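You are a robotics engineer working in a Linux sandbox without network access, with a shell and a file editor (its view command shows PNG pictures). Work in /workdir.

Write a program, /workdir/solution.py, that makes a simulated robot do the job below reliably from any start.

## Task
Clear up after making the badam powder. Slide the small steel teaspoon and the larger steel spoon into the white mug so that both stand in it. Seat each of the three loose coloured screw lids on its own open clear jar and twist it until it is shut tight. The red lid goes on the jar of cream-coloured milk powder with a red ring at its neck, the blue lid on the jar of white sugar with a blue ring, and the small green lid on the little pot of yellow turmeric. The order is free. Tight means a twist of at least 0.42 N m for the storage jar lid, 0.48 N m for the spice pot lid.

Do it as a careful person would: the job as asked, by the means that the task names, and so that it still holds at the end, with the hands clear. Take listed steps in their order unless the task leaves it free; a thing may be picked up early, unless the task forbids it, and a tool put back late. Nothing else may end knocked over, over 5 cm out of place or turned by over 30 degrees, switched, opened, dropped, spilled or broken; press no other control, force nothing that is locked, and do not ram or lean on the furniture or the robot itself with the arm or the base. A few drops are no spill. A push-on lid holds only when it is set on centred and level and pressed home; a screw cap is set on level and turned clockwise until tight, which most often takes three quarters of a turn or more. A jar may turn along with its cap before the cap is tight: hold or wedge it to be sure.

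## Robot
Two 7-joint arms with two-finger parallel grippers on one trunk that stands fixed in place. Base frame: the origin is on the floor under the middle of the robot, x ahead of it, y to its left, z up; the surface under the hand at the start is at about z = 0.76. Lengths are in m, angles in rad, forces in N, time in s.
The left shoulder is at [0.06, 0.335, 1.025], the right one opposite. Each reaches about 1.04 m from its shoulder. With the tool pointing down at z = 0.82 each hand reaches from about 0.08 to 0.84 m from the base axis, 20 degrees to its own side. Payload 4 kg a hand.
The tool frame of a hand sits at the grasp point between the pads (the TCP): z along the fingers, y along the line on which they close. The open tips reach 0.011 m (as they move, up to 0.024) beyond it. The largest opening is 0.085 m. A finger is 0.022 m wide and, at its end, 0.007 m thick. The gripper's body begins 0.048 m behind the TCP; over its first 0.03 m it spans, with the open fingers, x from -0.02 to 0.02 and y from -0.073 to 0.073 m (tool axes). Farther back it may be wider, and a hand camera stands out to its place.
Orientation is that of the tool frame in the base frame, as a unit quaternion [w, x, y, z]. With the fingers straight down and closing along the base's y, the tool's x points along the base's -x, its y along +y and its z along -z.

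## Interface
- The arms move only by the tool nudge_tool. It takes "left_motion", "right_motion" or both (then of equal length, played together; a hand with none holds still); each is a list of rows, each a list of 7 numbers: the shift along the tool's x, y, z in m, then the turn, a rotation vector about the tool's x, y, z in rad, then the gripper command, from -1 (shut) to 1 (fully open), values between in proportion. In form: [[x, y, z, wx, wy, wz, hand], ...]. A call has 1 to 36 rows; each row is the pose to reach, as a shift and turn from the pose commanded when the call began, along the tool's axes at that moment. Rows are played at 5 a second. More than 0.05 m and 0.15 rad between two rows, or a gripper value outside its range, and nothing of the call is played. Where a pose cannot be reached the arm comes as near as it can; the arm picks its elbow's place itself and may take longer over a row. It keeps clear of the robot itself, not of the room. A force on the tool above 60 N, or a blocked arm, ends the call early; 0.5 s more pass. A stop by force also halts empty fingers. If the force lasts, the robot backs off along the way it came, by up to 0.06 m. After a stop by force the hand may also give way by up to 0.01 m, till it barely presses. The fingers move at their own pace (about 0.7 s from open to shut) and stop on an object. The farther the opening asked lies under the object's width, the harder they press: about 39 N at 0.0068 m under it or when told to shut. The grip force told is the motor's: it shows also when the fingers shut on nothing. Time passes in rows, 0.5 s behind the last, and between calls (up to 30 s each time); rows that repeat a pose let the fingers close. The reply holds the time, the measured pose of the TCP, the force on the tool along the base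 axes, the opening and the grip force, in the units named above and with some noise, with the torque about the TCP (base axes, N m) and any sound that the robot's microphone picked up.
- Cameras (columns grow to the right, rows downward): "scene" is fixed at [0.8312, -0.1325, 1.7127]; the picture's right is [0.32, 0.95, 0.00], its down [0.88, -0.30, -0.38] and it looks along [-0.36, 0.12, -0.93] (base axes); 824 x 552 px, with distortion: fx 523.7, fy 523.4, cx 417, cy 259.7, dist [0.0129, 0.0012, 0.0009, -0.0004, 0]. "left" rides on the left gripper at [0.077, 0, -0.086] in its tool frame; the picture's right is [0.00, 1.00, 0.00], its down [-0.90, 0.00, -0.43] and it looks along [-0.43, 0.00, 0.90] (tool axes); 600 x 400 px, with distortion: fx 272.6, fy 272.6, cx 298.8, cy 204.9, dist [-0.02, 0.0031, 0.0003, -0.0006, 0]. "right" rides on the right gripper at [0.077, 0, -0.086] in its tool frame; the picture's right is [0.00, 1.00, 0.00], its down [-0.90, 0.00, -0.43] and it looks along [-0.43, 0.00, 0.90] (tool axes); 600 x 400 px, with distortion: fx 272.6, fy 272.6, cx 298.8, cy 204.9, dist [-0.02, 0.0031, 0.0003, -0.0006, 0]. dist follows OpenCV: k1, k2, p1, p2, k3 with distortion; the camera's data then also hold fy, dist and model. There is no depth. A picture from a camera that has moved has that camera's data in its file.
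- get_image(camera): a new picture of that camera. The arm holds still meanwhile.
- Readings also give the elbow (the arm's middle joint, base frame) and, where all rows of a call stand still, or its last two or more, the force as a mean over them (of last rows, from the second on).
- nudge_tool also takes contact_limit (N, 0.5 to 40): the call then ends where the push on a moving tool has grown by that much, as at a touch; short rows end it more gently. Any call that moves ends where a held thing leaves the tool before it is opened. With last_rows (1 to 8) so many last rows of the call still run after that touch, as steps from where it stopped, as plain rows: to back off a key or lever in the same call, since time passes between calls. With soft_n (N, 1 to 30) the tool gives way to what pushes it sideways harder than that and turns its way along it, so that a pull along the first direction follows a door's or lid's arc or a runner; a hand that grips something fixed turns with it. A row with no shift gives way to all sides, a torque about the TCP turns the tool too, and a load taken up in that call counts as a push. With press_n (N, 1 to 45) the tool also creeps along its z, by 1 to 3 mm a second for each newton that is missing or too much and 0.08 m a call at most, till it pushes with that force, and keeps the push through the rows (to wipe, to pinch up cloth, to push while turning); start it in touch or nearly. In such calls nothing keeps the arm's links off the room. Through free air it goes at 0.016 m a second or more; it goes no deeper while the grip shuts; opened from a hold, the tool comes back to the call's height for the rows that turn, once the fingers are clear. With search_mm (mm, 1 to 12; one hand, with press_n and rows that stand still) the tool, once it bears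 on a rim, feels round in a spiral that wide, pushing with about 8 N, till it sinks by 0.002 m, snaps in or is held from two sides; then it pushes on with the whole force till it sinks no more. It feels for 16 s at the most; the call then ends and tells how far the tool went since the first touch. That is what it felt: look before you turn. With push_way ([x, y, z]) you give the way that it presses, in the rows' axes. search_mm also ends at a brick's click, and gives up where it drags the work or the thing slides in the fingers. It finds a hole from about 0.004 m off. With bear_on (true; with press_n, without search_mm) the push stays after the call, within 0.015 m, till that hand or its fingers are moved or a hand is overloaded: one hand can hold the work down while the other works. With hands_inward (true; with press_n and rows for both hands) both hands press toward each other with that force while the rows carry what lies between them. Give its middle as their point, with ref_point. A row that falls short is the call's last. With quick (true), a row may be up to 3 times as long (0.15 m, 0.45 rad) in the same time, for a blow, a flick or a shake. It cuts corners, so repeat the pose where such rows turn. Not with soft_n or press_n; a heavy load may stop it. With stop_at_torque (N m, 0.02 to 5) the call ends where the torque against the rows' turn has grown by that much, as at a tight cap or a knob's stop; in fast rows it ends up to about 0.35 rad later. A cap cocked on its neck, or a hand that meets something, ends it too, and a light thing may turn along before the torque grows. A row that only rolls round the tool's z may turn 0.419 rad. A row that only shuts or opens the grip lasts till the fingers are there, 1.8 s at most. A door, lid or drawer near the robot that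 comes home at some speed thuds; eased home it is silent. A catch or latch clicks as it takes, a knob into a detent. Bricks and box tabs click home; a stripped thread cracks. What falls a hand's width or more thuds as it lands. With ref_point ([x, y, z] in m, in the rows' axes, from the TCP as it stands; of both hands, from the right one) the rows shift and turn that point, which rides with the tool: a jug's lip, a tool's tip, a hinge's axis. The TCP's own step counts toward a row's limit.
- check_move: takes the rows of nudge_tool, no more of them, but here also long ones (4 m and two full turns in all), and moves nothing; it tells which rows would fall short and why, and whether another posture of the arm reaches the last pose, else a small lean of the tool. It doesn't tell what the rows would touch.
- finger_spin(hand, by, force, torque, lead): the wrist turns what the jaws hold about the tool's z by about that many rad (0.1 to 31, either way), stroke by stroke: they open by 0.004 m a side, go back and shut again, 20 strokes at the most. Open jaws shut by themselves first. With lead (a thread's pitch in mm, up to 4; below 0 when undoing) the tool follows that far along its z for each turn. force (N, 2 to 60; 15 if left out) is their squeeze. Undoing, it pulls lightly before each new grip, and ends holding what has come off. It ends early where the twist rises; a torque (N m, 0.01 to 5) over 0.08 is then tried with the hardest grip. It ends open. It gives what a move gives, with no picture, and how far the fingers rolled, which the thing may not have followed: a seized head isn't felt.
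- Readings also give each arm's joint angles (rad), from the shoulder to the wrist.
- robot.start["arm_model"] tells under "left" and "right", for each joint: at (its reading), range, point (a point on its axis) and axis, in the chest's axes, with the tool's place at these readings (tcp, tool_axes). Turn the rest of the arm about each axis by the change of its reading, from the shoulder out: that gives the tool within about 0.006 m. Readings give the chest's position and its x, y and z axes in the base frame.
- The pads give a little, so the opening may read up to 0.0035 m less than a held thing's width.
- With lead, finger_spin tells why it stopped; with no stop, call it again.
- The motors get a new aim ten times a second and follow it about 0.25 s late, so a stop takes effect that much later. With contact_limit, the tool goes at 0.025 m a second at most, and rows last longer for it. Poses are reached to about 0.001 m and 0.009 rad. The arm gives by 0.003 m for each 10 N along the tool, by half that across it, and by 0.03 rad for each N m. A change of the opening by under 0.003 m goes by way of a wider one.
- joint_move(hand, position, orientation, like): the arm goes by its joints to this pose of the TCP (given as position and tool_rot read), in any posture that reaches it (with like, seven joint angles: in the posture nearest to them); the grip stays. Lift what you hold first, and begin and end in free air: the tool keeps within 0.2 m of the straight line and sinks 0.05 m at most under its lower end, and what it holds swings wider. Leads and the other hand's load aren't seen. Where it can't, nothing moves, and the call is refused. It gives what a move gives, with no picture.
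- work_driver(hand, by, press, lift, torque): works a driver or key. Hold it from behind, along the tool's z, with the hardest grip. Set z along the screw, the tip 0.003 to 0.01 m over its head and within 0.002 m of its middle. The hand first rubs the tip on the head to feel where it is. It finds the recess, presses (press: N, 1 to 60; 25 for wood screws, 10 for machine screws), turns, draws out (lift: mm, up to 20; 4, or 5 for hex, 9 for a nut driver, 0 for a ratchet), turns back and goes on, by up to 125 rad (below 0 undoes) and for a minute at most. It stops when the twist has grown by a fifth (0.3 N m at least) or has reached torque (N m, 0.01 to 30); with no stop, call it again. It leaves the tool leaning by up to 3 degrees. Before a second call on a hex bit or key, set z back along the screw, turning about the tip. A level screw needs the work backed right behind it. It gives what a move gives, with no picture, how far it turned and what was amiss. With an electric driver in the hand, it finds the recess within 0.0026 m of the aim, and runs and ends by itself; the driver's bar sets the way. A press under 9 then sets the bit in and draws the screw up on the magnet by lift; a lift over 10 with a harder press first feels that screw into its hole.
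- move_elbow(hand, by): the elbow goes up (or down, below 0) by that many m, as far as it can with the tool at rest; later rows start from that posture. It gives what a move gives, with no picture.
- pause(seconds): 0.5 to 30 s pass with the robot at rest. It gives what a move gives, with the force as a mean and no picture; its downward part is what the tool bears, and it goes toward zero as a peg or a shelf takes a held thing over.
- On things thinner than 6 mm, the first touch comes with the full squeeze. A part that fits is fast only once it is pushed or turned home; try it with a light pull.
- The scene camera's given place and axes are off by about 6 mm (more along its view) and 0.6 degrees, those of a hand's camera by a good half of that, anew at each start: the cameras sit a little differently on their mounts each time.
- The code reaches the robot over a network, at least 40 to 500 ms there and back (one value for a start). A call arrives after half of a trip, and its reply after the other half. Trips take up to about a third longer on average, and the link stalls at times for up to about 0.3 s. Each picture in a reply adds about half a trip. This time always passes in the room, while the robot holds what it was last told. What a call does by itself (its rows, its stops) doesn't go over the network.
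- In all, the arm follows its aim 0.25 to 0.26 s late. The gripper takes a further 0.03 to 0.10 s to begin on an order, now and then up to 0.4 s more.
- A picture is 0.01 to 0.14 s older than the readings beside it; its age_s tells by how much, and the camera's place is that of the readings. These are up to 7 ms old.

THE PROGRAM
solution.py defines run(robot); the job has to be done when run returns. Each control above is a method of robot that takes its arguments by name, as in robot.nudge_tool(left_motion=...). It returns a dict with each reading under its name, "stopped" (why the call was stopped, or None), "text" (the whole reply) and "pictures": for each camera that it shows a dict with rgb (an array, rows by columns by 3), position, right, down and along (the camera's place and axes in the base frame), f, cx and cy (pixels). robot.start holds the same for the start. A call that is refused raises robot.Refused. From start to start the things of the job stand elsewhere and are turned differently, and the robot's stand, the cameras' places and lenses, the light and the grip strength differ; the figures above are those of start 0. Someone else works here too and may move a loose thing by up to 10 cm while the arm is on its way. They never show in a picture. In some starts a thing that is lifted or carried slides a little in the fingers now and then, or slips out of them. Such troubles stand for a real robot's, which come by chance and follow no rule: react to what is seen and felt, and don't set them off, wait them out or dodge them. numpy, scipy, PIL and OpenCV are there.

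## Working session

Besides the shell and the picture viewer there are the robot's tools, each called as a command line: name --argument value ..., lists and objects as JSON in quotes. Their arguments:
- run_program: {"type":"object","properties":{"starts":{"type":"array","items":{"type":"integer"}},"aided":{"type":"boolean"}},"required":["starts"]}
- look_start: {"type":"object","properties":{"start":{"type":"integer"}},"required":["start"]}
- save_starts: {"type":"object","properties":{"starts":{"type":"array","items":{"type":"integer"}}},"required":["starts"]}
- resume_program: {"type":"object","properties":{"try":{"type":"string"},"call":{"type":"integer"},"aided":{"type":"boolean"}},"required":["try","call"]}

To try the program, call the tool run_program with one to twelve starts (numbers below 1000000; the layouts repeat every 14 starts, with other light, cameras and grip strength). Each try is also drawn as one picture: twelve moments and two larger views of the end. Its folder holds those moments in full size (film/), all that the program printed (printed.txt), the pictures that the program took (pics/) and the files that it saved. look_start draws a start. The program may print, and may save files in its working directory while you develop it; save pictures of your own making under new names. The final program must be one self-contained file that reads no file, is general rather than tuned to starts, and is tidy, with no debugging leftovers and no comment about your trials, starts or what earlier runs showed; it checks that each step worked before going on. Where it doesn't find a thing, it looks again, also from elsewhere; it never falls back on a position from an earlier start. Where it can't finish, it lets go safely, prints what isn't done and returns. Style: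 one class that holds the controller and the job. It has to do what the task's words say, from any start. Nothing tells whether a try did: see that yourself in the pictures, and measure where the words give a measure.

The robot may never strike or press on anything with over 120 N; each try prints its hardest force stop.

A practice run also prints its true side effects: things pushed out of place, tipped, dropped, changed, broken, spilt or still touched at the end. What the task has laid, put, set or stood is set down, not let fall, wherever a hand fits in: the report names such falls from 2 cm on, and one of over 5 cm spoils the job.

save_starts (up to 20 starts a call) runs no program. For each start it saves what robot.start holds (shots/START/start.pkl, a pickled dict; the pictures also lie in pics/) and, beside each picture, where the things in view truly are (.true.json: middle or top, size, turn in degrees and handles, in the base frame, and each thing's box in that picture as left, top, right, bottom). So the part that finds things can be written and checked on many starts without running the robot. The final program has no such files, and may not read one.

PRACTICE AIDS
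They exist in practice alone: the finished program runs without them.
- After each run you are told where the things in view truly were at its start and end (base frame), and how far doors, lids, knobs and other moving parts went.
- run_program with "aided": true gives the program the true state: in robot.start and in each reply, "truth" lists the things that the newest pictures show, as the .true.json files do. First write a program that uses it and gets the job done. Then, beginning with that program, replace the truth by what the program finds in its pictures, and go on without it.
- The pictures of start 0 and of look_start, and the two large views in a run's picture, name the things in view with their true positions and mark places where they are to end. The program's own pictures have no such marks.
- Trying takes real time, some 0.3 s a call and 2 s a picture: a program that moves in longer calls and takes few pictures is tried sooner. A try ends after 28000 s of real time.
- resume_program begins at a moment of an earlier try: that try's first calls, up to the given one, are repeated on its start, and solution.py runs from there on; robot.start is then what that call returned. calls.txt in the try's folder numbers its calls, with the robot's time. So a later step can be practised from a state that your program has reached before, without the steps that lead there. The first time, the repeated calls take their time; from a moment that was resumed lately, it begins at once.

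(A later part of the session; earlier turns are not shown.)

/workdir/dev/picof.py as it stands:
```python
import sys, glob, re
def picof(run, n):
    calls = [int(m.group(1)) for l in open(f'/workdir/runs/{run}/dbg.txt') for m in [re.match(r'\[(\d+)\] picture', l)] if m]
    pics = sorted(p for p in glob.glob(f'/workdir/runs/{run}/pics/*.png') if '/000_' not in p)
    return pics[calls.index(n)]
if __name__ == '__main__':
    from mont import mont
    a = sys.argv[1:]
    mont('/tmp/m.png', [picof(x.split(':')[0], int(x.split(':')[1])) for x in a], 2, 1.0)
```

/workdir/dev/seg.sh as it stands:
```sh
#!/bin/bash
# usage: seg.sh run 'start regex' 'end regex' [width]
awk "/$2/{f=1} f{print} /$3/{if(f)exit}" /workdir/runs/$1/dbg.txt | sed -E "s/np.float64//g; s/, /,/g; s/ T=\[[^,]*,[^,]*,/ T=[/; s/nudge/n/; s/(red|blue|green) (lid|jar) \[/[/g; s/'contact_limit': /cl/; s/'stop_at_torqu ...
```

```bash
cd /workdir; sed -n 229,300p runs/036_start154/dbg.txt | cut -c1-260; echo ......; sed -n 412,545p runs/036_start154/dbg.txt | cut -c1-230
```

```text
=== spoon teaspoon
[153] picture scene
     spot mug 0.13 err [0.6 0.7] scores [1. 1.]
     darker None
--- aside teaspoon
[154] 310.1 joint l p=[0.582  0.0432 1.0102] y=1.96 pi=-0.00 F=[-0.5, -0.7, 0.0] T=[0.01, -0.02, 0.0] o=0.085 g=0.1  dq=0.04 | teaspoon [0.587, -0.018, 0.767] y-84.0 t0 | mug [0.878, 0.071, 0.767] y170.0 t0
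[155] 311.3 nudge l p=[0.5808 0.0425 0.9505] y=1.96 pi=0.00 F=[0.6, 0.3, 0.1] T=[-0.01, 0.01, 0.01] o=0.085 g=0.0  | teaspoon [0.587, -0.018, 0.767] y-84.0 t0 | mug [0.878, 0.071, 0.767] y170.0 t0
[156] picture left
     spot teaspoon 0.13 err [ 1. -0.] a0 scores [0.65 0.64]
[157] 313.6 nudge l p=[0.5819 0.0428 0.8915] y=1.96 pi=0.00 F=[-0.4, 0.3, 0.6] T=[0.02, 0.01, -0.01] o=0.085 g=0.1  | teaspoon [0.587, -0.018, 0.767] y-84.0 t0 | mug [0.878, 0.071, 0.767] y170.0 t0
[158] picture left
     spot teaspoon 0.13 err [ 0. -1.] a0 scores [0.65 0.64]
     plan {'cost': np.float64(5.009), 'along': np.float64(0.01), 'lean': np.float64(0.0), 'askew': np.float64(0.3), 'gap': np.float64(0.004)} left
[159] 315.6 nudge l p=[0.582  0.0429 0.8918] y=1.96 pi=0.00 F=[-0.2, 0.4, 0.8] T=[-0.02, -0.02, 0.01] o=0.0377 g=0.0  | teaspoon [0.587, -0.018, 0.767] y-84.0 t0 | mug [0.878, 0.071, 0.767] y170.0 t0
[160] 317.4 nudge l p=[0.5798 0.0416 0.8019] y=1.97 pi=0.00 F=[0.0, 0.7, -0.2] T=[0.0, -0.02, 0.05] o=0.0377 g=0.0  | teaspoon [0.587, -0.018, 0.767] y-84.0 t0 | mug [0.878, 0.071, 0.767] y170.0 t0
[161] 319.2 nudge l p=[0.5799 0.0416 0.7826] y=1.97 pi=-0.00 F=[0.3, -0.3, -1.0] T=[0.03, -0.03, 0.02] o=0.0377 g=0.0 {'contact_limit': 2} | teaspoon [0.587, -0.018, 0.767] y-84.0 t0 | mug [0.878, 0.071, 0.767] y170.0 t0 stop
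[162] 320.0 nudge l p=[0.5807 0.0416 0.7843] y=1.97 pi=0.00 F=[-0.3, 1.4, 3.2] T=[0.06, -0.02, 0.05] o=0.0166 g=0.0  | teaspoon [0.587, -0.018, 0.767] y-85.0 t0 | mug [0.878, 0.071, 0.767] y170.0 t0
[163] 321.0 nudge l p=[0.5808 0.0406 0.7843] y=1.98 pi=0.00 F=[-0.3, 1.1, 3.7] T=[0.03, 0.02, 0.03] o=0.0115 g=0.1  | teaspoon [0.608, -0.016, 0.767] y-67.0 t13 | mug [0.878, 0.071, 0.767] y170.0 t0
[164] 322.2 nudge l p=[0.581  0.0402 0.7844] y=1.98 pi=0.00 F=[-0.9, 0.3, 3.9] T=[-0.02, 0.01, 0.01] o=0.0088 g=4.4  | teaspoon [0.609, -0.016, 0.768] y-66.0 t16 | mug [0.878, 0.071, 0.767] y170.0 t0
[165] 323.2 nudge l p=[0.5827 0.0408 0.7882] y=1.98 pi=-0.01 F=[0.8, 1.2, 9.3] T=[0.01, -0.06, 0.0] o=0.0032 g=14.9  | teaspoon [0.614, -0.013, 0.77] y-65.0 t70 | mug [0.878, 0.071, 0.767] y170.0 t0
[166] 328.8 nudge l p=[0.5827 0.0404 0.7882] y=1.98 pi=-0.01 F=[0.7, 0.8, 8.9] T=[-0.01, -0.05, 0.02] o=0.0032 g=14.9  | teaspoon [0.614, -0.014, 0.77] y-65.0 t71 | mug [0.878, 0.071, 0.767] y170.0 t0
[167] 330.0 nudge l p=[0.5812 0.0415 0.7981] y=1.98 pi=0.00 F=[0.0, 1.0, -0.9] T=[0.02, -0.01, 0.01] o=0.0026 g=13.8  | teaspoon [0.613, -0.012, 0.779] y-64.0 t86 in[-62.   8.  19.] | mug [0.878, 0.071, 0.767] y170.0 t0
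[168] 332.2 nudge l p=[0.5811 0.0393 1.0101] y=1.98 pi=0.00 F=[0.5, -0.2, -0.9] T=[0.06, 0.0, 0.0] o=0.0026 g=15.0  | teaspoon [0.613, -0.015, 0.991] y-65.0 t86 in[-62.   8.  19.] | mug [0.878, 0.071, 0.767] y170.0 t0
[169] 333.9 joint l p=[0.5006 0.0063 1.0097] y=1.57 pi=0.00 F=[0.3, 0.3, 0.0] T=[0.04, 0.02, 0.04] o=0.0026 g=14.8  dq=0.01 | teaspoon [0.508, -0.056, 0.991] y-88.0 t86 in[-62.   8.  19.] | mug [0.878, 0.071, 0.767] y170.0 t0
[170] 335.7 nudge l p=[0.5009 0.006  0.8322] y=1.57 pi=0.00 F=[0.1, 0.6, 0.2] T=[0.03, -0.02, 0.0] o=0.0026 g=14.8  | teaspoon [0.508, -0.056, 0.813] y-88.0 t86 in[-62.   7.  19.] | mug [0.878, 0.071, 0.767] y170.0 t0
[171] 338.5 nudge l p=[0.5017 0.0057 0.7887] y=1.57 pi=0.00 F=[-0.1, 0.0, 0.3] T=[-0.05, 0.0, 0.0] o=0.0026 g=14.7 {'contact_limit': 4} | teaspoon [0.509, -0.056, 0.77] y-88.0 t88 in[-62.   7.  19.] | mug [0.878, 0.071, 0.767] y170.0 t0 stop
[172] 339.5 nudge l p=[0.5017 0.0057 0.7886] y=1.57 pi=0.00 F=[0.3, -0.7, 0.7] T=[0.0, 0.0, -0.02] o=0.0231 g=0.0  | teaspoon [0.493, -0.057, 0.767] y-91.0 t13 | mug [0.878, 0.071, 0.767] y170.0 t0
[173] 341.7 nudge l p=[0.5006 0.0064 1.0107] y=1.58 pi=-0.00 F=[-0.5, 0.1, -0.4] T=[-0.02, 0.02, -0.01] o=0.0231 g=0.1  | teaspoon [0.493, -0.057, 0.767] y-91.0 t13 | mug [0.878, 0.071, 0.767] y170.0 t0
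--- laid [8. 3.] a1
[174] 343.0 nudge l p=[ 0.5006 -0.0036  0.9508] y=1.58 pi=-0.00 F=[-0.1, 0.7, 0.1] T=[-0.01, -0.04, 0.0] o=0.0852 g=0.2  | teaspoon [0.493, -0.057, 0.767] y-91.0 t13 | mug [0.878, 0.071, 0.767] y170.0 t0
[175] picture left
     spot teaspoon 0.13 err [1. 1.] a1 scores [0.69 0.72]
[176] 345.3 nudge l p=[ 0.5001 -0.0039  0.8928] y=1.58 pi=-0.00 F=[-0.1, -0.3, 0.1] T=[0.0, 0.0, -0.02] o=0.0852 g=0.1  | teaspoon [0.493, -0.057, 0.767] y-91.0 t13 | mug [0.878, 0.071, 0.767] y170.0 t0
[177] picture left
     spot teaspoon 0.13 err [ 0. -1.] a1 scores [0.61 0.61]
     plan {'cost': np.float64(0.0), 'along': np.float64(0.02), 'lean': np.float64(0.0), 'askew': np.float64(0.0), 'gap': np.float64(0.041)} left
[178] 347.6 nudge l p=[ 0.5002 -0.0039  0.8931] y=1.58 pi=-0.00 F=[0.0, -0.1, -0.2] T=[-0.01, -0.02, -0.01] o=0.0318 g=0.0  | teaspoon [0.493, -0.057, 0.767] y-91.0 t13 | mug [0.878, 0.071, 0.767] y170.0 t0
[179] 349.4 nudge l p=[ 0.4921 -0.0077  0.8027] y=1.58 pi=-0.00 F=[0.5, 0.1, -0.9] T=[0.03, -0.03, 0.04] o=0.0318 g=0.1  | teaspoon [0.493, -0.057, 0.767] y-91.0 t13 | mug [0.878, 0.071, 0.767] y170.0 t0
[180] 351.1 nudge l p=[ 0.4919 -0.0071  0.7834] y=1.58 pi=-0.00 F=[-1.3, 0.3, 1.2] T=[0.03, 0.04, -0.03] o=0.0318 g=0.5 {'contact_limit': 2} | teaspoon [0.493, -0.057, 0.767] y-91.0 t13 | mug [0.878, 0.071, 0.767] y170.0 t0 stop
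[181] 351.9 nudge l p=[ 0.4932 -0.0081  0.7843] y=1.58 pi=0.00 F=[0.2, 0.8, 1.7] T=[-0.01, -0.06, -0.02] o=0.0171 g=0.3  | teaspoon [0.493, -0.057, 0.767] y-91.0 t13 | mug [0.878, 0.071, 0.767] y170.0 t0
[182] 353.0 nudge l p=[ 0.4929 -0.0079  0.7844] y=1.58 pi=0.00 F=[1.7, 0.4, 2.7] T=[-0.02, -0.07, -0.02] o=0.0123 g=0.6  | teaspoon [0.493, -0.057, 0.767] y-91.0 t13 | mug [0.878, 0.071, 0.767] y170.0 t0
[183] 354.2 nudge l p=[ 0.492  -0.0076  0.7848] y=1.58 pi=0.00 F=[1.1, 0.2, 3.2] T=[0.1, -0.04, -0.03] o=0.0088 g=24.7  | teaspoon [0.492, -0.056, 0.769] y-92.0 t16 | mug [0.878, 0.071, 0.767] y170.0 t0
[184] 354.9 nudge l p=[ 0.4919 -0.0077  0.7848] y=1.58 pi=0.00 F=[0.2, 0.1, 2.5] T=[0.03, -0.03, 0.0] o=0.0088 g=24.9  | teaspoon [0.492, -0.056, 0.769] y-92.0 t16 | mug [0.878, 0.071, 0.767] y170.0 t0
[185] 355.7 nudge l p=[ 0.4918 -0.0077  0.7848] y=1.58 pi=0.00 F=[-0.3, 0.7, 3.2] T=[0.04, -0.01, -0.02] o=0.0088 g=24.4  | teaspoon [0.492, -0.056, 0.769] y-92.0 t16 | mug [0.878, 0.071, 0.767] y170.0 t0
[186] 356.9 nudge l p=[ 0.493  -0.0079  0.7978] y=1.58 pi=0.00 F=[0.7, -0.1, 0.6] T=[-0.01, 0.0, -0.04] o=0.0031 g=12.7  | teaspoon [0.494, -0.057, 0.779] y-95.0 t87 in[-49.   1.  19.] | mug [0.878, 0.071, 0.767] y170.0 t0
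[187] 359.1 nudge l p=[ 0.4974 -0.0085  1.0104] y=1.57 pi=-0.00 F=[0.8, -0.6, -1.3] T=[0.05, 0.03, -0.02] o=0.0031 g=12.4  | teaspoon [0.498, -0.057, 0.991] y-95.0 t87 in[-48.   1.  19.] | mug [0.878, 0.071, 0.767] y170.0 t0
[188] 364.8 joint l p=[0.7031 0.0932 1.0131] y=-0.10 pi=0.69 F=[0.5, 2.1, -0.6] T=[-0.02, 0.04, -0.05] o=0.0 g=33.8  dq=0.50 | teaspoon [0.721, 0.054, 0.767] y100.0 t18 in[-140.   38.  203.] | mug [0.878, 0.071, 0.767] y170.0 t0 STOP stopped (left hand): the h
[189] 366.1 nudge l p=[0.7025 0.0914 1.0129] y=-0.10 pi=0.69 F=[0.2, -0.1, -0.8] T=[0.02, 0.01, 0.02] o=0.0203 g=0.1  | teaspoon [0.721, 0.054, 0.767] y100.0 t18 | mug [0.878, 0.071, 0.767] y170.0 t0
[190] 370.3 joint l p=[0.3108 0.4524 1.0601] y=0.00 pi=0.25 F=[-0.3, 0.2, 0.7] T=[-0.03, -0.01, 0.01] o=0.0203 g=0.0  dq=0.01 | teaspoon [0.721, 0.054, 0.767] y100.0 t18 | mug [0.878, 0.071, 0.767] y170.0 t0
[191] picture scene
     spot mug 0.13 err [0.6 0.7] scores [1. 1.]
     darker 0.0
PRINT Setback: the left arm stopped on its way: stopped (left hand): the held thing left the tool; the commanded pose is now the measured one.
[192] picture scene
     spot red ring 0.03 err NONE scores [0.]
     spot red top 0.03 err [0.1 0.6] scores [1. 1.]
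     spot blue ring 0.03 err NONE scores [-0.06]
     spot blue top 0.03 err [ 0.5 -0.6] scores [1. 1.]
     spot green ring 0.03 err [0.8 0.2] scores [0.99 1.  ]
     spot red jar 0.13 err [0.1 0.6] scores [1. 1.]
     spot blue jar 0.13 err [ 0.5 -0.6] scores [1. 1.]
     spot green jar 0.13 err [0.8 0.2] scores [0.99 1.  ]
     spot green lid 0.13 err [1.2 0.4] scores [1. 1.]
     spot mug 0.13 err [0.6 0.7] scores [1. 1.]
     spot teaspoon 0.45 err NONE scores [0.39]
     spot spoon 0.13 err [1. 0.] a-1 scores [0.64 0.63]
[193] 380.1 joint l p=[0.4504 0.1001 1.0602] y=-0.00 pi=0.45 F=[0.3, -0.2, -0.1] T=[0.02, 0.02, -0.01] o=0.0203 g=0.0  dq=0.07 | teaspoon [0.721, 0.054, 0.767] y100.0 t18 | mug [0.878, 0.071, 0.767] y170.0 t0
[194] picture left
     spot teaspoon 0.25 err NONE scores [0.4]
[195] 384.6 joint l p=[0.4498 0.3205 1.0606] y=-0.01 pi=0.45 F=[0.1, -0.5, 0.7] T=[-0.01, 0.03, 0.01] o=0.0203 g=0.1  dq=0.08 | teaspoon [0.721, 0.054, 0.767] y100.0 t18 | mug [0.878, 0.071, 0.767] y170.0 t0
[196] picture left
     spot teaspoon 0.25 err [-346.  222.] a-99 scores [0.42 0.33 0.43]
......
=== DONE green
[275] 536.1 nudge r p=[ 0.6504 -0.1748  0.9391] y=0.84 pi=-0.00 F=[-0.3, -0.5, -0.9] T=[-0.05, -0.01, -0.01] o=0.0683 g=0.2  | green lid [0.649, -0.178, 0.844] y11.0 t0 | green jar [0.649, -0.178, 0.804] y149.0 t0
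[276] 537.0 nudge r p=[ 0.6501 -0.1753  0.9906] y=0.84 pi=-0.00 F=[0.9, 0.1, -0.4] T=[-0.02, 0.03, 0.02] o=0.0683 g=0.0  | green lid [0.649, -0.178, 0.844] y11.0 t0 | green jar [0.649, -0.178, 0.804] y149.0 t0
[277] 540.9 joint r p=[ 0.3097 -0.4529  1.0605] y=-0.00 pi=0.25 F=[0.7, 0.2, -0.5] T=[0.04, 0.02, 0.01] o=0.0683 g=0.0  dq=0.03 | green lid [0.649, -0.178, 0.844] y11.0 t0 | green jar [0.649, -0.178, 0.804] y149.0 t0
[278] picture scene
     spot red ring 0.03 err NONE scores [0.01]
     spot red top 0.03 err [0.1 0.6] scores [1. 1.]
     spot blue ring 0.03 err NONE scores [-0.06]
     spot blue top 0.03 err [ 0.5 -0.5] scores [1. 1.]
     spot green ring 0.03 err NONE scores [-0.07]
     spot green top 0.03 err [0.7 0.5] scores [1. 1.]
     spot spoon 0.2 err NONE scores [0.24]
     spot red jar 0.13 err [0.1 0.6] scores [1. 1.]
     spot blue jar 0.13 err [ 0.5 -0.5] scores [1. 1.]
     spot green jar 0.13 err [0.7 0.5] scores [1. 1.]
     spot mug 0.13 err [0.6 0.6] scores [0.99 0.98]
     spot teaspoon 0.13 err NONE scores [0.02 0.28]
     spot teaspoon 0.45 err NONE scores [0.4]
=== spoon teaspoon
[279] picture scene
     spot mug 0.13 err [0.6 0.6] scores [0.99 0.98]
     darker 0.0
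[280] 553.9 joint l p=[0.3252 0.2752 1.0099] y=-3.13 pi=-0.00 F=[-0.9, 0.7, 0.9] T=[0.0, 0.01, 0.02] o=0.0684 g=0.1  dq=0.15 | teaspoon [0.721, 0.054, 0.767] y100.0 t18 | mug [0.878, 0.071, 0.767] y170.0 t0
[281] 555.1 nudge l p=[0.3238 0.275  0.9511] y=-3.13 pi=-0.00 F=[0.0, 0.5, 0.9] T=[-0.04, 0.01, 0.01] o=0.0853 g=0.0  | teaspoon [0.721, 0.054, 0.767] y100.0 t18 | mug [0.878, 0.071, 0.767] y170.0 t0
[282] picture left
     spot teaspoon 0.13 err NONE scores [0.09 0.29]
[283] 557.9 nudge l p=[0.3243 0.2748 0.9914] y=-3.13 pi=-0.00 F=[-1.0, -1.0, -0.9] T=[0.0, 0.0, 0.01] o=0.0853 g=0.0  | teaspoon [0.721, 0.054, 0.767] y100.0 t18 | mug [0.878, 0.071, 0.767] y170.0 t0
[284] picture left
     spot teaspoon 0.13 err NONE scores [0.09 0.3 ]
[285] 559.8 nudge l p=[0.3244 0.2748 0.9518] y=-3.13 pi=-0.00 F=[0.3, 0.7, 0.3] T=[-0.02, 0.05, 0.01] o=0.0853 g=0.1  | teaspoon [0.721, 0.054, 0.767] y100.0 t18 | mug [0.878, 0.071, 0.767] y170.0 t0
PRINT Setback: the teaspoon is not to be seen where it was.
[286] 561.0 nudge l p=[0.3241 0.2748 0.992 ] y=-3.13 pi=-0.00 F=[0.6, 0.9, 0.8] T=[0.04, 0.0, 0.0] o=0.0853 g=0.2  | teaspoon [0.721, 0.054, 0.767] y100.0 t18 | mug [0.878, 0.071, 0.767] y170.0 t0
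[287] 562.0 nudge l p=[0.3241 0.2746 0.9916] y=-3.13 pi=-0.00 F=[-0.1, 0.1, -0.2] T=[0.02, 0.01, -0.03] o=0.0853 g=0.2  | teaspoon [0.721, 0.054, 0.767] y100.0 t18 | mug [0.878, 0.071, 0.767] y170.0 t0
[288] 569.2 joint l p=[0.3105 0.4527 1.0596] y=0.00 pi=0.25 F=[0.1, 1.1, 0.0] T=[0.02, -0.04, -0.02] o=0.0853 g=0.0  dq=0.03 | teaspoon [0.721, 0.054, 0.767] y100.0 t18 | mug [0.878, 0.071, 0.767] y170.0 t0
[289] picture scene
     spot red ring 0.03 err NONE scores [0.01]
     spot red top 0.03 err [0.1 0.6] scores [1. 1.]
     spot blue ring 0.03 err NONE scores [-0.06]
     spot blue top 0.03 err [ 0.5 -0.6] scores [1. 1.]
     spot green ring 0.03 err NONE scores [-0.07]
     spot green top 0.03 err [0.7 0.4] scores [1. 1.]
     spot spoon 0.2 err NONE scores [0.24]
     spot red jar 0.13 err [0.1 0.6] scores [1. 1.]
     spot blue jar 0.13 err [ 0.5 -0.6] scores [1. 1.]
     spot green jar 0.13 err [0.7 0.4] scores [1. 1.]
     spot mug 0.13 err [0.6 0.6] scores [0.99 0.98]
     spot teaspoon 0.45 err NONE scores [0.4]
[290] 579.2 joint l p=[0.45   0.0997 1.0602] y=0.00 pi=0.45 F=[-0.1, -0.8, -0.1] T=[0.02, 0.0, 0.03] o=0.0853 g=0.1  dq=0.04 | teaspoon [0.721, 0.054, 0.767] y100.0 t18 | mug [0.878, 0.071, 0.767] y170.0 t0
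[291] picture left
     spot teaspoon 0.25 err NONE scores [0.39]
[292] 583.6 joint l p=[0.4497 0.3202 1.06  ] y=-0.00 pi=0.45 F=[-1.2, 0.3, 0.4] T=[0.03, 0.01, -0.04] o=0.0853 g=0.0  dq=0.01 | teaspoon [0.721, 0.054, 0.767] y100.0 t18 | mug [0.878, 0.071, 0.767] y170.0 t0
[293] picture left
     spot teaspoon 0.25 err NONE scores [0.38]
[294] 587.6 joint l p=[0.7199 0.3199 1.0598] y=-0.00 pi=0.45 F=[0.4, -0.3, 0.0] T=[0.02, -0.01, 0.0] o=0.0853 g=0.1  dq=0.03 | teaspoon [0.721, 0.054, 0.767] y100.0 t18 | mug [0.878, 0.071, 0.767] y170.0 t0
[295] picture left
     spot teaspoon 0.25 err NONE scores [0.36]
[296] 590.8 joint l p=[0.7201 0.0997 1.0597] y=0.00 pi=0.45 F=[0.1, -0.3, 0.4] T=[0.01, 0.0, 0.01] o=0.0853 g=0.1  dq=0.01 | teaspoon [0.721, 0.054, 0.767] y100.0 t18 | mug [0.878, 0.071, 0.767] y170.0 t0
[297] picture left
     spot teaspoon 0.25 err [ 1. -0.] a1 scores [0.46 0.51]
[298] 595.9 joint l p=[0.3107 0.453  1.06  ] y=0.00 pi=0.25 F=[-0.3, 0.5, 0.7] T=[-0.03, -0.01, 0.02] o=0.0853 g=0.1  dq=0.00 | teaspoon [0.721, 0.054, 0.767] y100.0 t18 | mug [0.878, 0.071, 0.767] y170.0 t0
=== spoon teaspoon
[299] picture scene
     spot mug 0.13 err [0.6 0.6] scores [0.99 0.98]
     darker 0.0
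--- aside teaspoon
PRINT Setback: no way was found to handle the teaspoon.
[300] picture scene
     spot red ring 0.03 err NONE scores [0.01]
     spot red top 0.03 err [0.1 0.6] scores [1. 1.]
     spot blue ring 0.03 err NONE scores [-0.06]
     spot blue top 0.03 err [ 0.5 -0.5] scores [1. 1.]
     spot green ring 0.03 err NONE scores [-0.07]
     spot green top 0.03 err [0.7 0.5] scores [1. 1.]
     spot spoon 0.2 err NONE scores [0.24]
     spot red jar 0.13 err [0.1 0.6] scores [1. 1.]
     spot blue jar 0.13 err [ 0.5 -0.5] scores [1. 1.]
     spot green jar 0.13 err [0.7 0.5] scores [1. 1.]
     spot mug 0.13 err [0.6 0.6] scores [0.99 0.98]
     spot teaspoon 0.45 err NONE scores [0.4]
[301] 607.8 joint l p=[0.4497 0.0999 1.0603] y=-0.00 pi=0.45 F=[-0.7, 0.7, 0.0] T=[-0.02, 0.0, -0.01] o=0.0853 g=0.0  dq=0.06 | teaspoon [0.721, 0.054, 0.767] y100.0 t18 | mug [0.878, 0.071, 0.767] y170.0 t0
[302] picture left
     spot teaspoon 0.25 err NONE scores [0.39]
[303] 612.1 joint l p=[0.4499 0.32   1.0603] y=0.00 pi=0.45 F=[0.8, 0.6, 0.1] T=[0.02, 0.03, 0.0] o=0.0853 g=0.0  dq=0.03 | teaspoon [0.721, 0.054, 0.767] y100.0 t18 | mug [0.878, 0.071, 0.767] y170.0 t0
[304] picture left
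     spot teaspoon 0.25 err NONE scores [0.4]
[305] 616.0 joint l p=[0.7201 0.3198 1.0599] y=0.00 pi=0.45 F=[0.1, -1.1, -0.2] T=[0.02, 0.01, 0.0] o=0.0853 g=0.0  dq=0.00 | teaspoon [0.721, 0.054, 0.767] y100.0 t18 | mug [0.878, 0.071, 0.767] y170.0 t0
[306] picture left
     spot teaspoon 0.25 err NONE scores [0.35]
[307] 619.1 joint l p=[0.7198 0.0993 1.0596] y=0.00 pi=0.45 F=[0.9, 0.4, -1.0] T=[-0.01, 0.01, -0.02] o=0.0853 g=0.1  dq=0.03 | teaspoon [0.721, 0.054, 0.767] y100.0 t18 | mug [0.878, 0.071, 0.767] y170.0 t0
[308] picture left
     spot teaspoon 0.25 err [ 2. -2.] a1 scores [0.49 0.54]
[309] 624.2 joint l p=[0.3104 0.4521 1.0598] y=0.00 pi=0.26 F=[-0.2, -0.7, -0.5] T=[0.01, 0.0, -0.01] o=0.0853 g=0.0  dq=0.01 | teaspoon [0.721, 0.054, 0.767] y100.0 t18 | mug [0.878, 0.071, 0.767] y170.0 t0
=== spoon teaspoon
[310] picture scene
     spot mug 0.13 err [0.6 0.6] scores [0.99 0.98]
     darker 0.0
--- aside teaspoon
PRINT Setback: no way was found to handle the teaspoon.
[311] picture scene
     spot red ring 0.03 err NONE scores [0.]
     spot red top 0.03 err [0.1 0.6] scores [1. 1.]
     spot blue ring 0.03 err NONE scores [-0.06]
     spot blue top 0.03 err [ 0.5 -0.6] scores [1. 1.]
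     spot green ring 0.03 err NONE scores [-0.07]
     spot green top 0.03 err [0.7 0.4] scores [1. 1.]
     spot spoon 0.2 err NONE scores [0.25]
     spot red jar 0.13 err [0.1 0.6] scores [1. 1.]
     spot blue jar 0.13 err [ 0.5 -0.6] scores [1. 1.]
     spot green jar 0.13 err [0.7 0.4] scores [1. 1.]
     spot mug 0.13 err [0.6 0.6] scores [0.99 0.98]
     spot teaspoon 0.45 err NONE scores [0.4]
[312] 635.8 joint l p=[0.4499 0.0993 1.0599] y=-0.00 pi=0.45 F=[0.6, 1.1, 0.3] T=[0.03, -0.01, -0.01] o=0.0853 g=0.1  dq=0.04 | teaspoon [0.721, 0.054, 0.767] y100.0 t18 | mug [0.878, 0.071, 0.767] y170.0 t0
[313] picture left
     spot teaspoon 0.25 err NONE scores [0.39]
[314] 640.3 joint l p=[0.4498 0.3199 1.0604] y=-0.00 pi=0.45 F=[0.6, -0.4, -1.5] T=[-0.01, -0.04, 0.01] o=0.0853 g=0.0  dq=0.01 | teaspoon [0.721, 0.054, 0.767] y100.0 t18 | mug [0.878, 0.071, 0.767] y170.0 t0
[315] picture left
     spot teaspoon 0.25 err [-360.   82.] a-72 scores [0.4  0.38]
[316] 644.5 joint l p=[0.3109 0.4531 1.0603] y=-0.00 pi=0.25 F=[-0.8, -0.1, -0.5] T=[-0.01, 0.01, -0.03] o=0.0853 g=0.0  dq=0.00 | teaspoon [0.721, 0.054, 0.767] y100.0 t18 | mug [0.878, 0.071, 0.767] y170.0 t0
=== spoon teaspoon
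[317] picture scene
     spot mug 0.13 err [0.6 0.6] scores [0.99 0.98]
     darker 0.0
[318] 649.7 joint l p=[0.3164 0.1123 1.0101] y=-2.66 pi=-0.01 F=[0.2, -0.4, 0.0] T=[0.05, 0.0, 0.0] o=0.0853 g=0.0  dq=0.06 | teaspoon [0.721, 0.054, 0.767] y100.0 t18 | mug [0.878, 0.071, 0.767] y170.0 t0
[319] 650.9 nudge l p=[0.3173 0.113  0.9509] y=-2.65 pi=0.01 F=[-0.1, 0.4, -0.2] T=[0.02, -0.01, -0.01] o=0.0853 g=0.0  | teaspoon [0.721, 0.054, 0.767] y100.0 t18 | mug [0.878, 0.071, 0.767] y170.0 t0
[320] picture left
     spot teaspoon 0.13 err NONE scores [0.02 0.3 ]
[321] 653.5 nudge l p=[0.3168 0.1131 0.9909] y=-2.65 pi=0.01 F=[0.7, 0.2, 0.6] T=[0.01, 0.0, 0.01] o=0.0853 g=0.1  | teaspoon [0.721, 0.054, 0.767] y100.0 t18 | mug [0.878, 0.071, 0.767] y170.0 t0
[322] picture left
     spot teaspoon 0.13 err NONE scores [0.02 0.31]
[323] 655.6 nudge l p=[0.3177 0.1127 0.9514] y=-2.65 pi=0.01 F=[0.2, 0.1, 0.4] T=[0.02, 0.0, 0.0] o=0.0853 g=0.0  | teaspoon [0.721, 0.054, 0.767] y100.0 t18 | mug [0.878, 0.071, 0.767] y170.0 t0
PRINT Setback: the teaspoon is not to be seen where it was.
[324] 656.9 nudge l p=[0.3163 0.1133 0.9913] y=-2.65 pi=0.01 F=[-0.5, 0.1, 0.6] T=[0.01, 0.0, -0.04] o=0.0853 g=0.1  | teaspoon [0.721, 0.054, 0.767] y100.0 t18 | mug [0.878, 0.071, 0.767] y170.0 t0
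[325] 657.9 nudge l p=[0.3165 0.1133 0.9909] y=-2.65 pi=0.01 F=[0.2, -0.8, 0.5] T=[-0.01, 0.0, 0.0] o=0.0853 g=0.2  | teaspoon [0.721, 0.054, 0.767] y100.0 t18 | mug [0.878, 0.071, 0.767] y170.0 t0
[326] 662.4 joint l p=[0.3106 0.4529 1.0601] y=-0.00 pi=0.25 F=[0.3, 1.0, -0.9] T=[-0.01, 0.04, 0.02] o=0.0853 g=0.1  dq=0.01 | teaspoon [0.721, 0.054, 0.767] y100.0 t18 | mug [0.878, 0.071, 0.767] y170.0 t0
```

```bash
cd /workdir/dev; python3 picof.py 036_start154:289 036_start154:297 036_start154:196 036_start154:315; grep -m1 -o "red jar \[[^]]*\]" ../runs/036_start154/dbg.txt; grep  -o "red jar \[[^]]*\] y[-0-9.]*" ../runs/036_start154/dbg.txt | tail -1;  grep  -o "blue jar \[[^]]*\] y[-0-9.]*" ../runs/036_start154/dbg.txt | tail -1; cat dropped.py
```

```text
red jar [0.67, 0.0, 0.821]
red jar [0.67, 0.008, 0.821] y-87.0
blue jar [0.677, 0.207, 0.821] y-85.0
exec(open('/workdir/dev/offline.py').read().split("if __name__")[0])
rng=np.random.default_rng(int(sys.argv[1]))
def gap(c,name):
    P=c.place; c.place={name:P[name]}; a=c.obstacles()[1:]; c.place={k:v for k,v in P.items() if k!=name}; b=c.obstacles()[1:]; c.place=P
    b=b[b[:,4]==0]; a[a[:,2]<0.01,2]=0.005; a[a[:,2]>0.01,2]=0.014
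    return (cdist(a[:,:2],b[:,:2])-a[:,2:3]-b[:,2]).min()
t0=time.time()
while time.time()-t0<float(sys.argv[2]):
    s=int(rng.integers(14)); c=make(s); name=('teaspoon','teaspoon','spoon')[rng.integers(3)]
    for j in ('red','blue','green'): c.done.add(j); c.capped.add(j); del c.place[j+' lid']
    other='spoon' if name=='teaspoon' else 'teaspoon'; c.done.add(other); del c.place[other]
    u=rng.uniform(0.3,1); mid=c.place[name][:2]*(1-u)+u*c.place['mug']+rng.normal(0,0.05,2)
    c.place[name]=np.r_[mid,rng.uniform(-np.pi,np.pi)]
    g=gap(c,name)
    if g<0: continue
    t=time.time(); p=c.plan_spoon(name); kind='direct'
    if not p: p=c.plan_any_hold(name); kind='aside' if p else 'NOPLAN'
    print(s,name,*c.place[name].round(3),round(g,3),kind,p and (p.hand,round(p.along,3),p.lean,round(p.askew,2),round(p.gap,3)),round(time.time()-t,1),flush=True)
```

View /tmp/m.png

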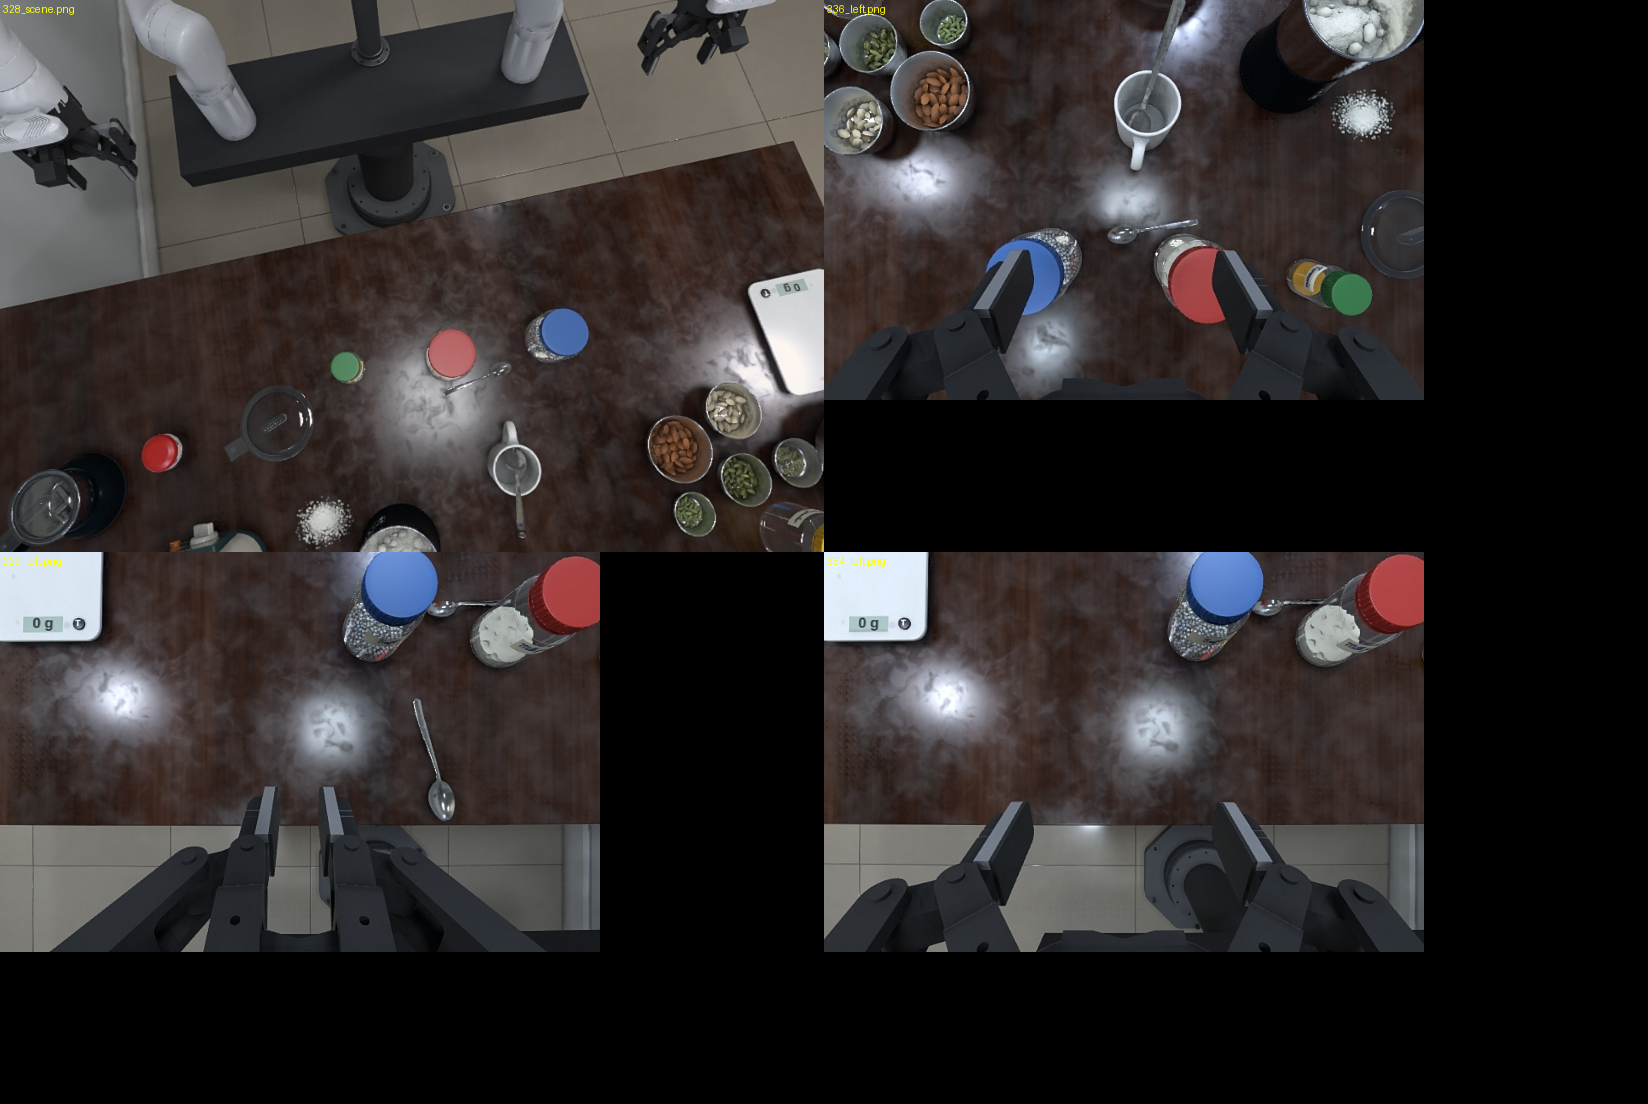

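```bash
cd /workdir; dev/seg.sh 036_start134 '=== jar red' '=== DONE red' 210 | grep -v "spot\|picture"
```

```text
=== jar red
[29] 82.3 joint r p=[ .4498 -.1202 .9901] y=1.89 pi=-.00 F=[-.4,-.2,.1] T=[-.02] o=.0852 g=.2 dq=.04 | [.45,-.12,.767] y-90 t0 | [.62,.0,.821] y-90 t0
[30] 83.8 n r p=[ .4498 -.1193 .9037] y=1.88 pi=.01 F=[.6,-.1,-.7] T=[.01] o=.0852 g=.0 | [.45,-.12,.767] y-90 t0 | [.62,.0,.821] y-90 t0
[32] 85.8 n r p=[ .4498 -.118 .8171] y=1.88 pi=.01 F=[.0,.5,-.6] T=[.0] o=.0852 g=.0 | [.45,-.12,.767] y-90 t0 | [.62,.0,.821] y-90 t0
 plan {'cost': (.0),'yaw': (1.888),'pitch': (.0),'sweep': (2.7),'gap': (.037)} right
[35] 87.8 n r p=[ .4498 -.1177 .7935] y=1.88 pi=.01 F=[-.8,.1,.0] T=[.03] o=.0852 g=.1 | [.45,-.12,.767] y-90 t0 | [.62,.0,.821] y-90 t0
[36] 89.1 n r p=[ .4493 -.12 .7943] y=1.89 pi=.00 F=[-.4,-.7,-.2] T=[.01] o=.0852 g=.1 | [.45,-.12,.767] y-90 t0 | [.62,.0,.821] y-90 t0
[37] 90.6 n r p=[ .4496 -.1207 .7741] y=1.89 pi=.00 F=[.1,.4,.0] T=[-.04] o=.0852 g=.1 {cl3} | [.45,-.12,.767] y-90 t0 | [.62,.0,.821] y-90 t0
[38] 92.1 n r p=[ .4495 -.1207 .7744] y=1.89 pi=.00 F=[.7,1.2,.5] T=[-.04] o=.0811 g=36.6 | [.449,-.12,.768] y-90 t0 | [.62,.0,.821] y-90 t0
[39] 94.2 n r p=[ .4511 -.1234 .9258] y=1.89 pi=.00 F=[-.2,.4,.2] T=[.02] o=.0811 g=36.9 | [.451,-.123,.919] y-90 t0 in[. . 7.] | [.62,.0,.821] y-90 t0
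[40] 96.8 n r p=[ .6448 -.072 .9217] y=1.89 pi=-.00 F=[.0,.3,.9] T=[.01] o=.0811 g=36.8 | [.645,-.072,.915] y-90 t0 in[-. . 7.] | [.62,.0,.821] y-90 t0
 held [ .7 -.2 -.6] .006 [.98] top [ .6444 -.0714 .9223] err [ .4 -.4 -.2]
[43] 99.1 n r p=[ .6238 -.0082 .9163] y=1.90 pi=.22 F=[.3,-.4,.2] T=[.02] o=.0811 g=36.8 | [.623,-.006,.91] y-91 t13 in[ 1. -. 7.] | [.62,.0,.821] y-90 t0
[44] 103.6 n r p=[.619 .0019 .8945] y=1.89 pi=.00 F=[-.4,.0,.0] T=[.01] o=.0811 g=36.5 | [.619,.002,.887] y-90 t0 in[. . 8.] | [.619,.002,.821] y-90 t0
[45] 104.8 n r p=[.6191 .0016 .889 ] y=1.89 pi=.00 F=[-.3,-.1,.7] T=[-.01] o=.0811 g=36.8 {cl3} | [.619,.002,.882] y-90 t0 in[. . 7.] | [.619,.002,.822] y-90 t0 stop
[46] 106.5 n r p=[.6184 .0015 .8891] y=1.89 pi=.00 F=[-1.1,.3,5.5] T=[.01] o=.0811 g=36.7 {pn6} | [.618,.002,.882] y-90 t0 in[ 1. -. 7.] | [.619,.002,.822] y-90 t0
 held [ 2.3 -.3 -.1] .048 [.97] top [.6174 .0036 .8892] err [-.6 1.6 -.3]
[48] 110.9 joint l p=[.4774 .1457 .9898] y=-.79 pi=.70 F=[-.4,-.2,-.4] T=[.01] o=.0851 g=.0 dq=.01 | [.619,.002,.882] y-90 t0 | [.619,.002,.822] y-90 t0
[49] 113.3 n l p=[.5657 .0569 .8554] y=-.80 pi=1.24 F=[-.4,.2,.5] T=[.05] o=.0851 g=.1 | [.619,.002,.882] y-90 t0 | [.619,.002,.822] y-90 t0
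[50] 114.8 n l p=[.5861 .0364 .8425] y=-.80 pi=1.47 F=[-.4,.3,.8] T=[.0] o=.0851 g=.0 | [.619,.002,.882] y-90 t0 | [.619,.002,.822] y-90 t0
[51] 116.8 n l p=[.6033 .0178 .8416] y=-.80 pi=1.47 F=[.3,.1,.0] T=[-.03] o=.0851 g=.0 {cl3} | [.619,.001,.882] y-90 t0 | [.619,.001,.822] y-91 t0 stop
[52] 118.3 n r p=[.6179 .0016 .8892] y=1.89 pi=-.00 F=[2.2,-1.9,1.9] T=[.02] o=.0811 g=36.3 oF=[-3.0,2.1,-.9] oT=-.04 | [.618,.002,.882] y-90 t1 | [.618,.002,.822] y-91 t1
[53] 119.5 n r p=[.6173 .0024 .8894] y=1.89 pi=-.00 F=[4.0,-4.8,1.3] T=[.06] o=.0811 g=36.7 oF=[-4.3,4.3,.0] oT=-.06 | [.617,.003,.882] y-90 t1 | [.618,.002,.822] y-91 t1
[54] 125.6 n r p=[.6167 .003 .8873] y=-.81 pi=.01 F=[4.3,-4.4,5.0] T=[.05] o=.0811 g=36.6 {st.17,pn5} oF=[-3.6,4.6,-.4] oT=-.06 | [.617,.003,.88] y115 t0 | [.618,.002,.822] y-92 t0
[55] 127.3 n r p=[.619 .002 .8875] y=-.81 pi=-.00 F=[-1.7,-1.4,5.5] T=[.05] o=.0811 g=36.6 oF=[.6,2.2,-.8] oT=.02 | [.619,.002,.881] y115 t1 | [.619,.002,.822] y-91 t1
[56] 128.6 n r p=[.6189 .002 .8871] y=-.81 pi=-.00 F=[-.8,-.3,.8] T=[.0] o=.0852 g=.1 oF=[-.9,-.3,.2] oT=.0 | [.619,.0,.88] y115 t0 | [.619,.0,.821] y-92 t0
[57] 129.8 n r p=[ .6196 -.0003 .9122] y=-.80 pi=.00 F=[.2,-.6,-.7] T=[.01] o=.0852 g=.2 oF=[-1.1,.4,.0] oT=-.02 | [.619,.001,.88] y115 t0 | [.619,.001,.821] y-92 t0
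[58] 135.8 n r p=[.6194 .0013 .9102] y=1.89 pi=.01 F=[.0,.7,-.1] T=[-.03] o=.0852 g=.0 oF=[-.1,-.7,-.6] oT=-.03 | [.619,.001,.88] y115 t0 | [.619,.001,.821] y-91 t0
[60] 137.4 n r p=[.6183 .0036 .9025] y=1.89 pi=.01 F=[-.3,.2,.2] T=[-.01] o=.0852 g=.0 oF=[-.1,1.1,.1] oT=.0 | [.619,.001,.88] y115 t0 | [.619,.001,.821] y-91 t0
[61] 138.7 n r p=[.6189 .0015 .9066] y=1.89 pi=-.00 F=[-.3,-1.3,-.6] T=[.01] o=.0852 g=.1 oF=[.5,-.1,.1] oT=.0 | [.619,.001,.88] y115 t0 | [.619,.001,.821] y-91 t0
[62] 140.2 n r p=[.6177 .0002 .8865] y=1.89 pi=-.00 F=[.4,.5,.4] T=[.0] o=.0852 g=.2 {cl3} oF=[.2,-.5,-.4] oT=.02 | [.619,.001,.88] y115 t0 | [.619,.001,.821] y-91 t0
[63] 141.7 n r p=[.6186 .0006 .8876] y=1.89 pi=-.00 F=[-.3,.3,2.1] T=[.01] o=.0812 g=37.0 oF=[-1.3,-.5,-.7] oT=-.03 | [.619,.0,.88] y115 t0 | [.619,.0,.821] y-91 t0
[64] 143.2 n r p=[.6167 .0017 .8879] y=1.88 pi=-.01 F=[5.5,-2.5,2.5] T=[.05] o=.0812 g=36.6 oF=[-4.3,1.5,.0] oT=-.06 | [.617,.002,.881] y115 t1 | [.617,.001,.822] y-91 t1
[65] 149.2 n r p=[.6156 .0029 .8865] y=-.23 pi=.01 F=[-.4,1.5,1.3] T=[.0] o=.0812 g=36.4 {st.17,pn5} oF=[-1.4,-.6,.3] oT=.0 | [.616,.003,.879] y-6 t0 | [.616,.003,.822] y-114 t0 stop
[66] 150.1 n r p=[.6155 .0026 .8862] y=-.23 pi=.01 F=[-.1,-.7,-.1] T=[-.01] o=.0853 g=.1 oF=[.0,-.8,.3] oT=.03 | [.616,.003,.879] y-6 t0 | [.616,.003,.821] y-114 t0
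[67] 151.1 n r p=[.6152 .0022 .9141] y=-.23 pi=.01 F=[.4,-.3,.5] T=[.0] o=.0853 g=.1 oF=[.4,-.3,-.2] oT=.02 | [.616,.003,.879] y-6 t0 | [.616,.003,.821] y-114 t0
[68] 154.8 n r p=[.6152 .0025 .9142] y=.98 pi=.01 F=[-.3,1.0,-.3] T=[-.01] o=.0853 g=.1 oF=[.7,.6,-.2] oT=-.02 | [.616,.003,.879] y-6 t0 | [.616,.003,.821] y-114 t0
[70] 156.4 n r p=[.6161 .0032 .9074] y=.98 pi=-.00 F=[.6,.3,.6] T=[.01] o=.0853 g=.0 oF=[-.9,-.3,.2] oT=-.02 | [.616,.003,.879] y-6 t0 | [.616,.003,.821] y-114 t0
[71] 157.8 n r p=[.6157 .0025 .8864] y=.98 pi=-.00 F=[-.1,.2,.2] T=[.0] o=.0853 g=.0 {cl3} oF=[-.3,-.3,.0] oT=.01 | [.616,.003,.879] y-6 t0 | [.616,.003,.821] y-114 t0
[72] 159.4 n r p=[.6157 .0023 .8869] y=.98 pi=-.00 F=[.1,-.2,1.0] T=[.0] o=.0815 g=37.0 oF=[.1,.7,.2] oT=.0 | [.616,.003,.879] y-6 t0 | [.616,.003,.821] y-114 t0
[73] 161.1 n r p=[.613 .0044 .8876] y=.98 pi=-.01 F=[3.8,-3.7,-.4] T=[.1] o=.0815 g=36.9 oF=[-3.2,3.3,.8] oT=-.1 | [.613,.004,.88] y-6 t1 | [.614,.004,.822] y-114 t1
[74] 162.7 n r p=[.6104 .006 .8876] y=.97 pi=-.01 F=[8.0,-7.4,-1.3] T=[.14] o=.0815 g=36.8 oF=[-6.7,6.4,-.5] oT=-.15 | [.611,.006,.88] y-6 t1 | [.612,.005,.822] y-114 t1
[75] 164.4 n r p=[.61 .0056 .8874] y=.86 pi=-.00 F=[5.7,-8.1,1.2] T=[.5] o=.0815 g=36.9 oF=[-7.3,7.2,-.2] oT=-.5 | [.61,.006,.88] y-13 t1 | [.611,.005,.822] y-115 t1
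[76] 165.7 n r p=[.6099 .0057 .8874] y=.83 pi=-.00 F=[7.6,-8.0,.1] T=[.59] o=.0815 g=36.6 oF=[-7.2,7.4,1.1] oT=-.59 | [.61,.006,.88] y-14 t1 | [.611,.005,.822] y-115 t1
PRINT The red lid is tight: it bore a twist of .59 N m.
[77] 167.3 n r p=[.6128 .0048 .8871] y=.83 pi=-.00 F=[1.4,-4.5,1.1] T=[.63] o=.0815 g=37.1 oF=[-2.6,4.3,-.1] oT=-.58 | [.613,.005,.879] y-14 t0 | [.613,.005,.822] y-115 t0
[78] 168.8 n r p=[.6142 .0036 .8867] y=.83 pi=.00 F=[.0,-2.0,2.8] T=[.56] o=.0815 g=36.5 oF=[-.7,2.6,-.2] oT=-.52 | [.614,.004,.879] y-14 t0 | [.614,.004,.822] y-115 t0
[79] 170.1 n r p=[.6153 .0031 .8867] y=.83 pi=-.00 F=[-3.1,.6,.6] T=[.49] o=.0815 g=36.5 oF=[2.0,-.1,-.3] oT=-.43 | [.615,.003,.879] y-14 t0 | [.615,.003,.822] y-115 t0
[80] 171.3 n r p=[.6146 .0038 .8869] y=.83 pi=-.00 F=[.2,-2.9,-.1] T=[.4] o=.0815 g=36.4 oF=[1.0,1.9,.2] oT=-.38 | [.615,.004,.879] y-14 t0 | [.615,.004,.822] y-115 t0
[81] 172.6 n r p=[.6153 .0034 .887 ] y=.83 pi=-.00 F=[-2.5,-.2,-.3] T=[.41] o=.0815 g=36.0 oF=[2.4,.6,-.1] oT=-.37 | [.615,.003,.879] y-14 t0 | [.615,.003,.822] y-115 t0
[82] 173.4 n l p=[.602 .0171 .8417] y=-.82 pi=1.47 F=[2.8,1.6,-.8] T=[-.35] o=.0857 g=.5 | [.616,.003,.879] y-14 t0 | [.615,.003,.822] y-115 t0
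[83] 175.1 n l p=[.5846 .036 .8429] y=-.81 pi=1.47 F=[.9,.2,.0] T=[.0] o=.0852 g=.1 | [.616,.004,.879] y-15 t0 | [.616,.004,.821] y-116 t0
[84] 176.2 n r p=[.616 .0034 .887 ] y=.82 pi=.00 F=[.0,-.5,-.6] T=[.04] o=.0851 g=.2 oF=[.4,.2,.5] oT=-.01 | [.616,.003,.879] y-15 t0 | [.616,.003,.821] y-116 t0
[85] 179.1 n l p=[.4775 .1457 .9915] y=-.80 pi=.70 F=[-.4,-.1,-.6] T=[-.02] o=.0852 g=.1 | [.616,.003,.879] y-15 t0 | [.616,.003,.821] y-116 t0
[86] 182.5 joint l p=[.3093 .4531 1.0607] y=-.00 pi=.25 F=[.8,.3,.5] T=[-.03] o=.0852 g=.0 dq=.02 | [.616,.003,.879] y-15 t0 | [.616,.003,.821] y-116 t0
[87] 184.1 n r p=[.6155 .0028 .927 ] y=.82 pi=.00 F=[.6,.4,-.5] T=[-.01] o=.0851 g=.1 | [.616,.003,.879] y-15 t0 | [.616,.003,.821] y-116 t0
=== DONE red
```

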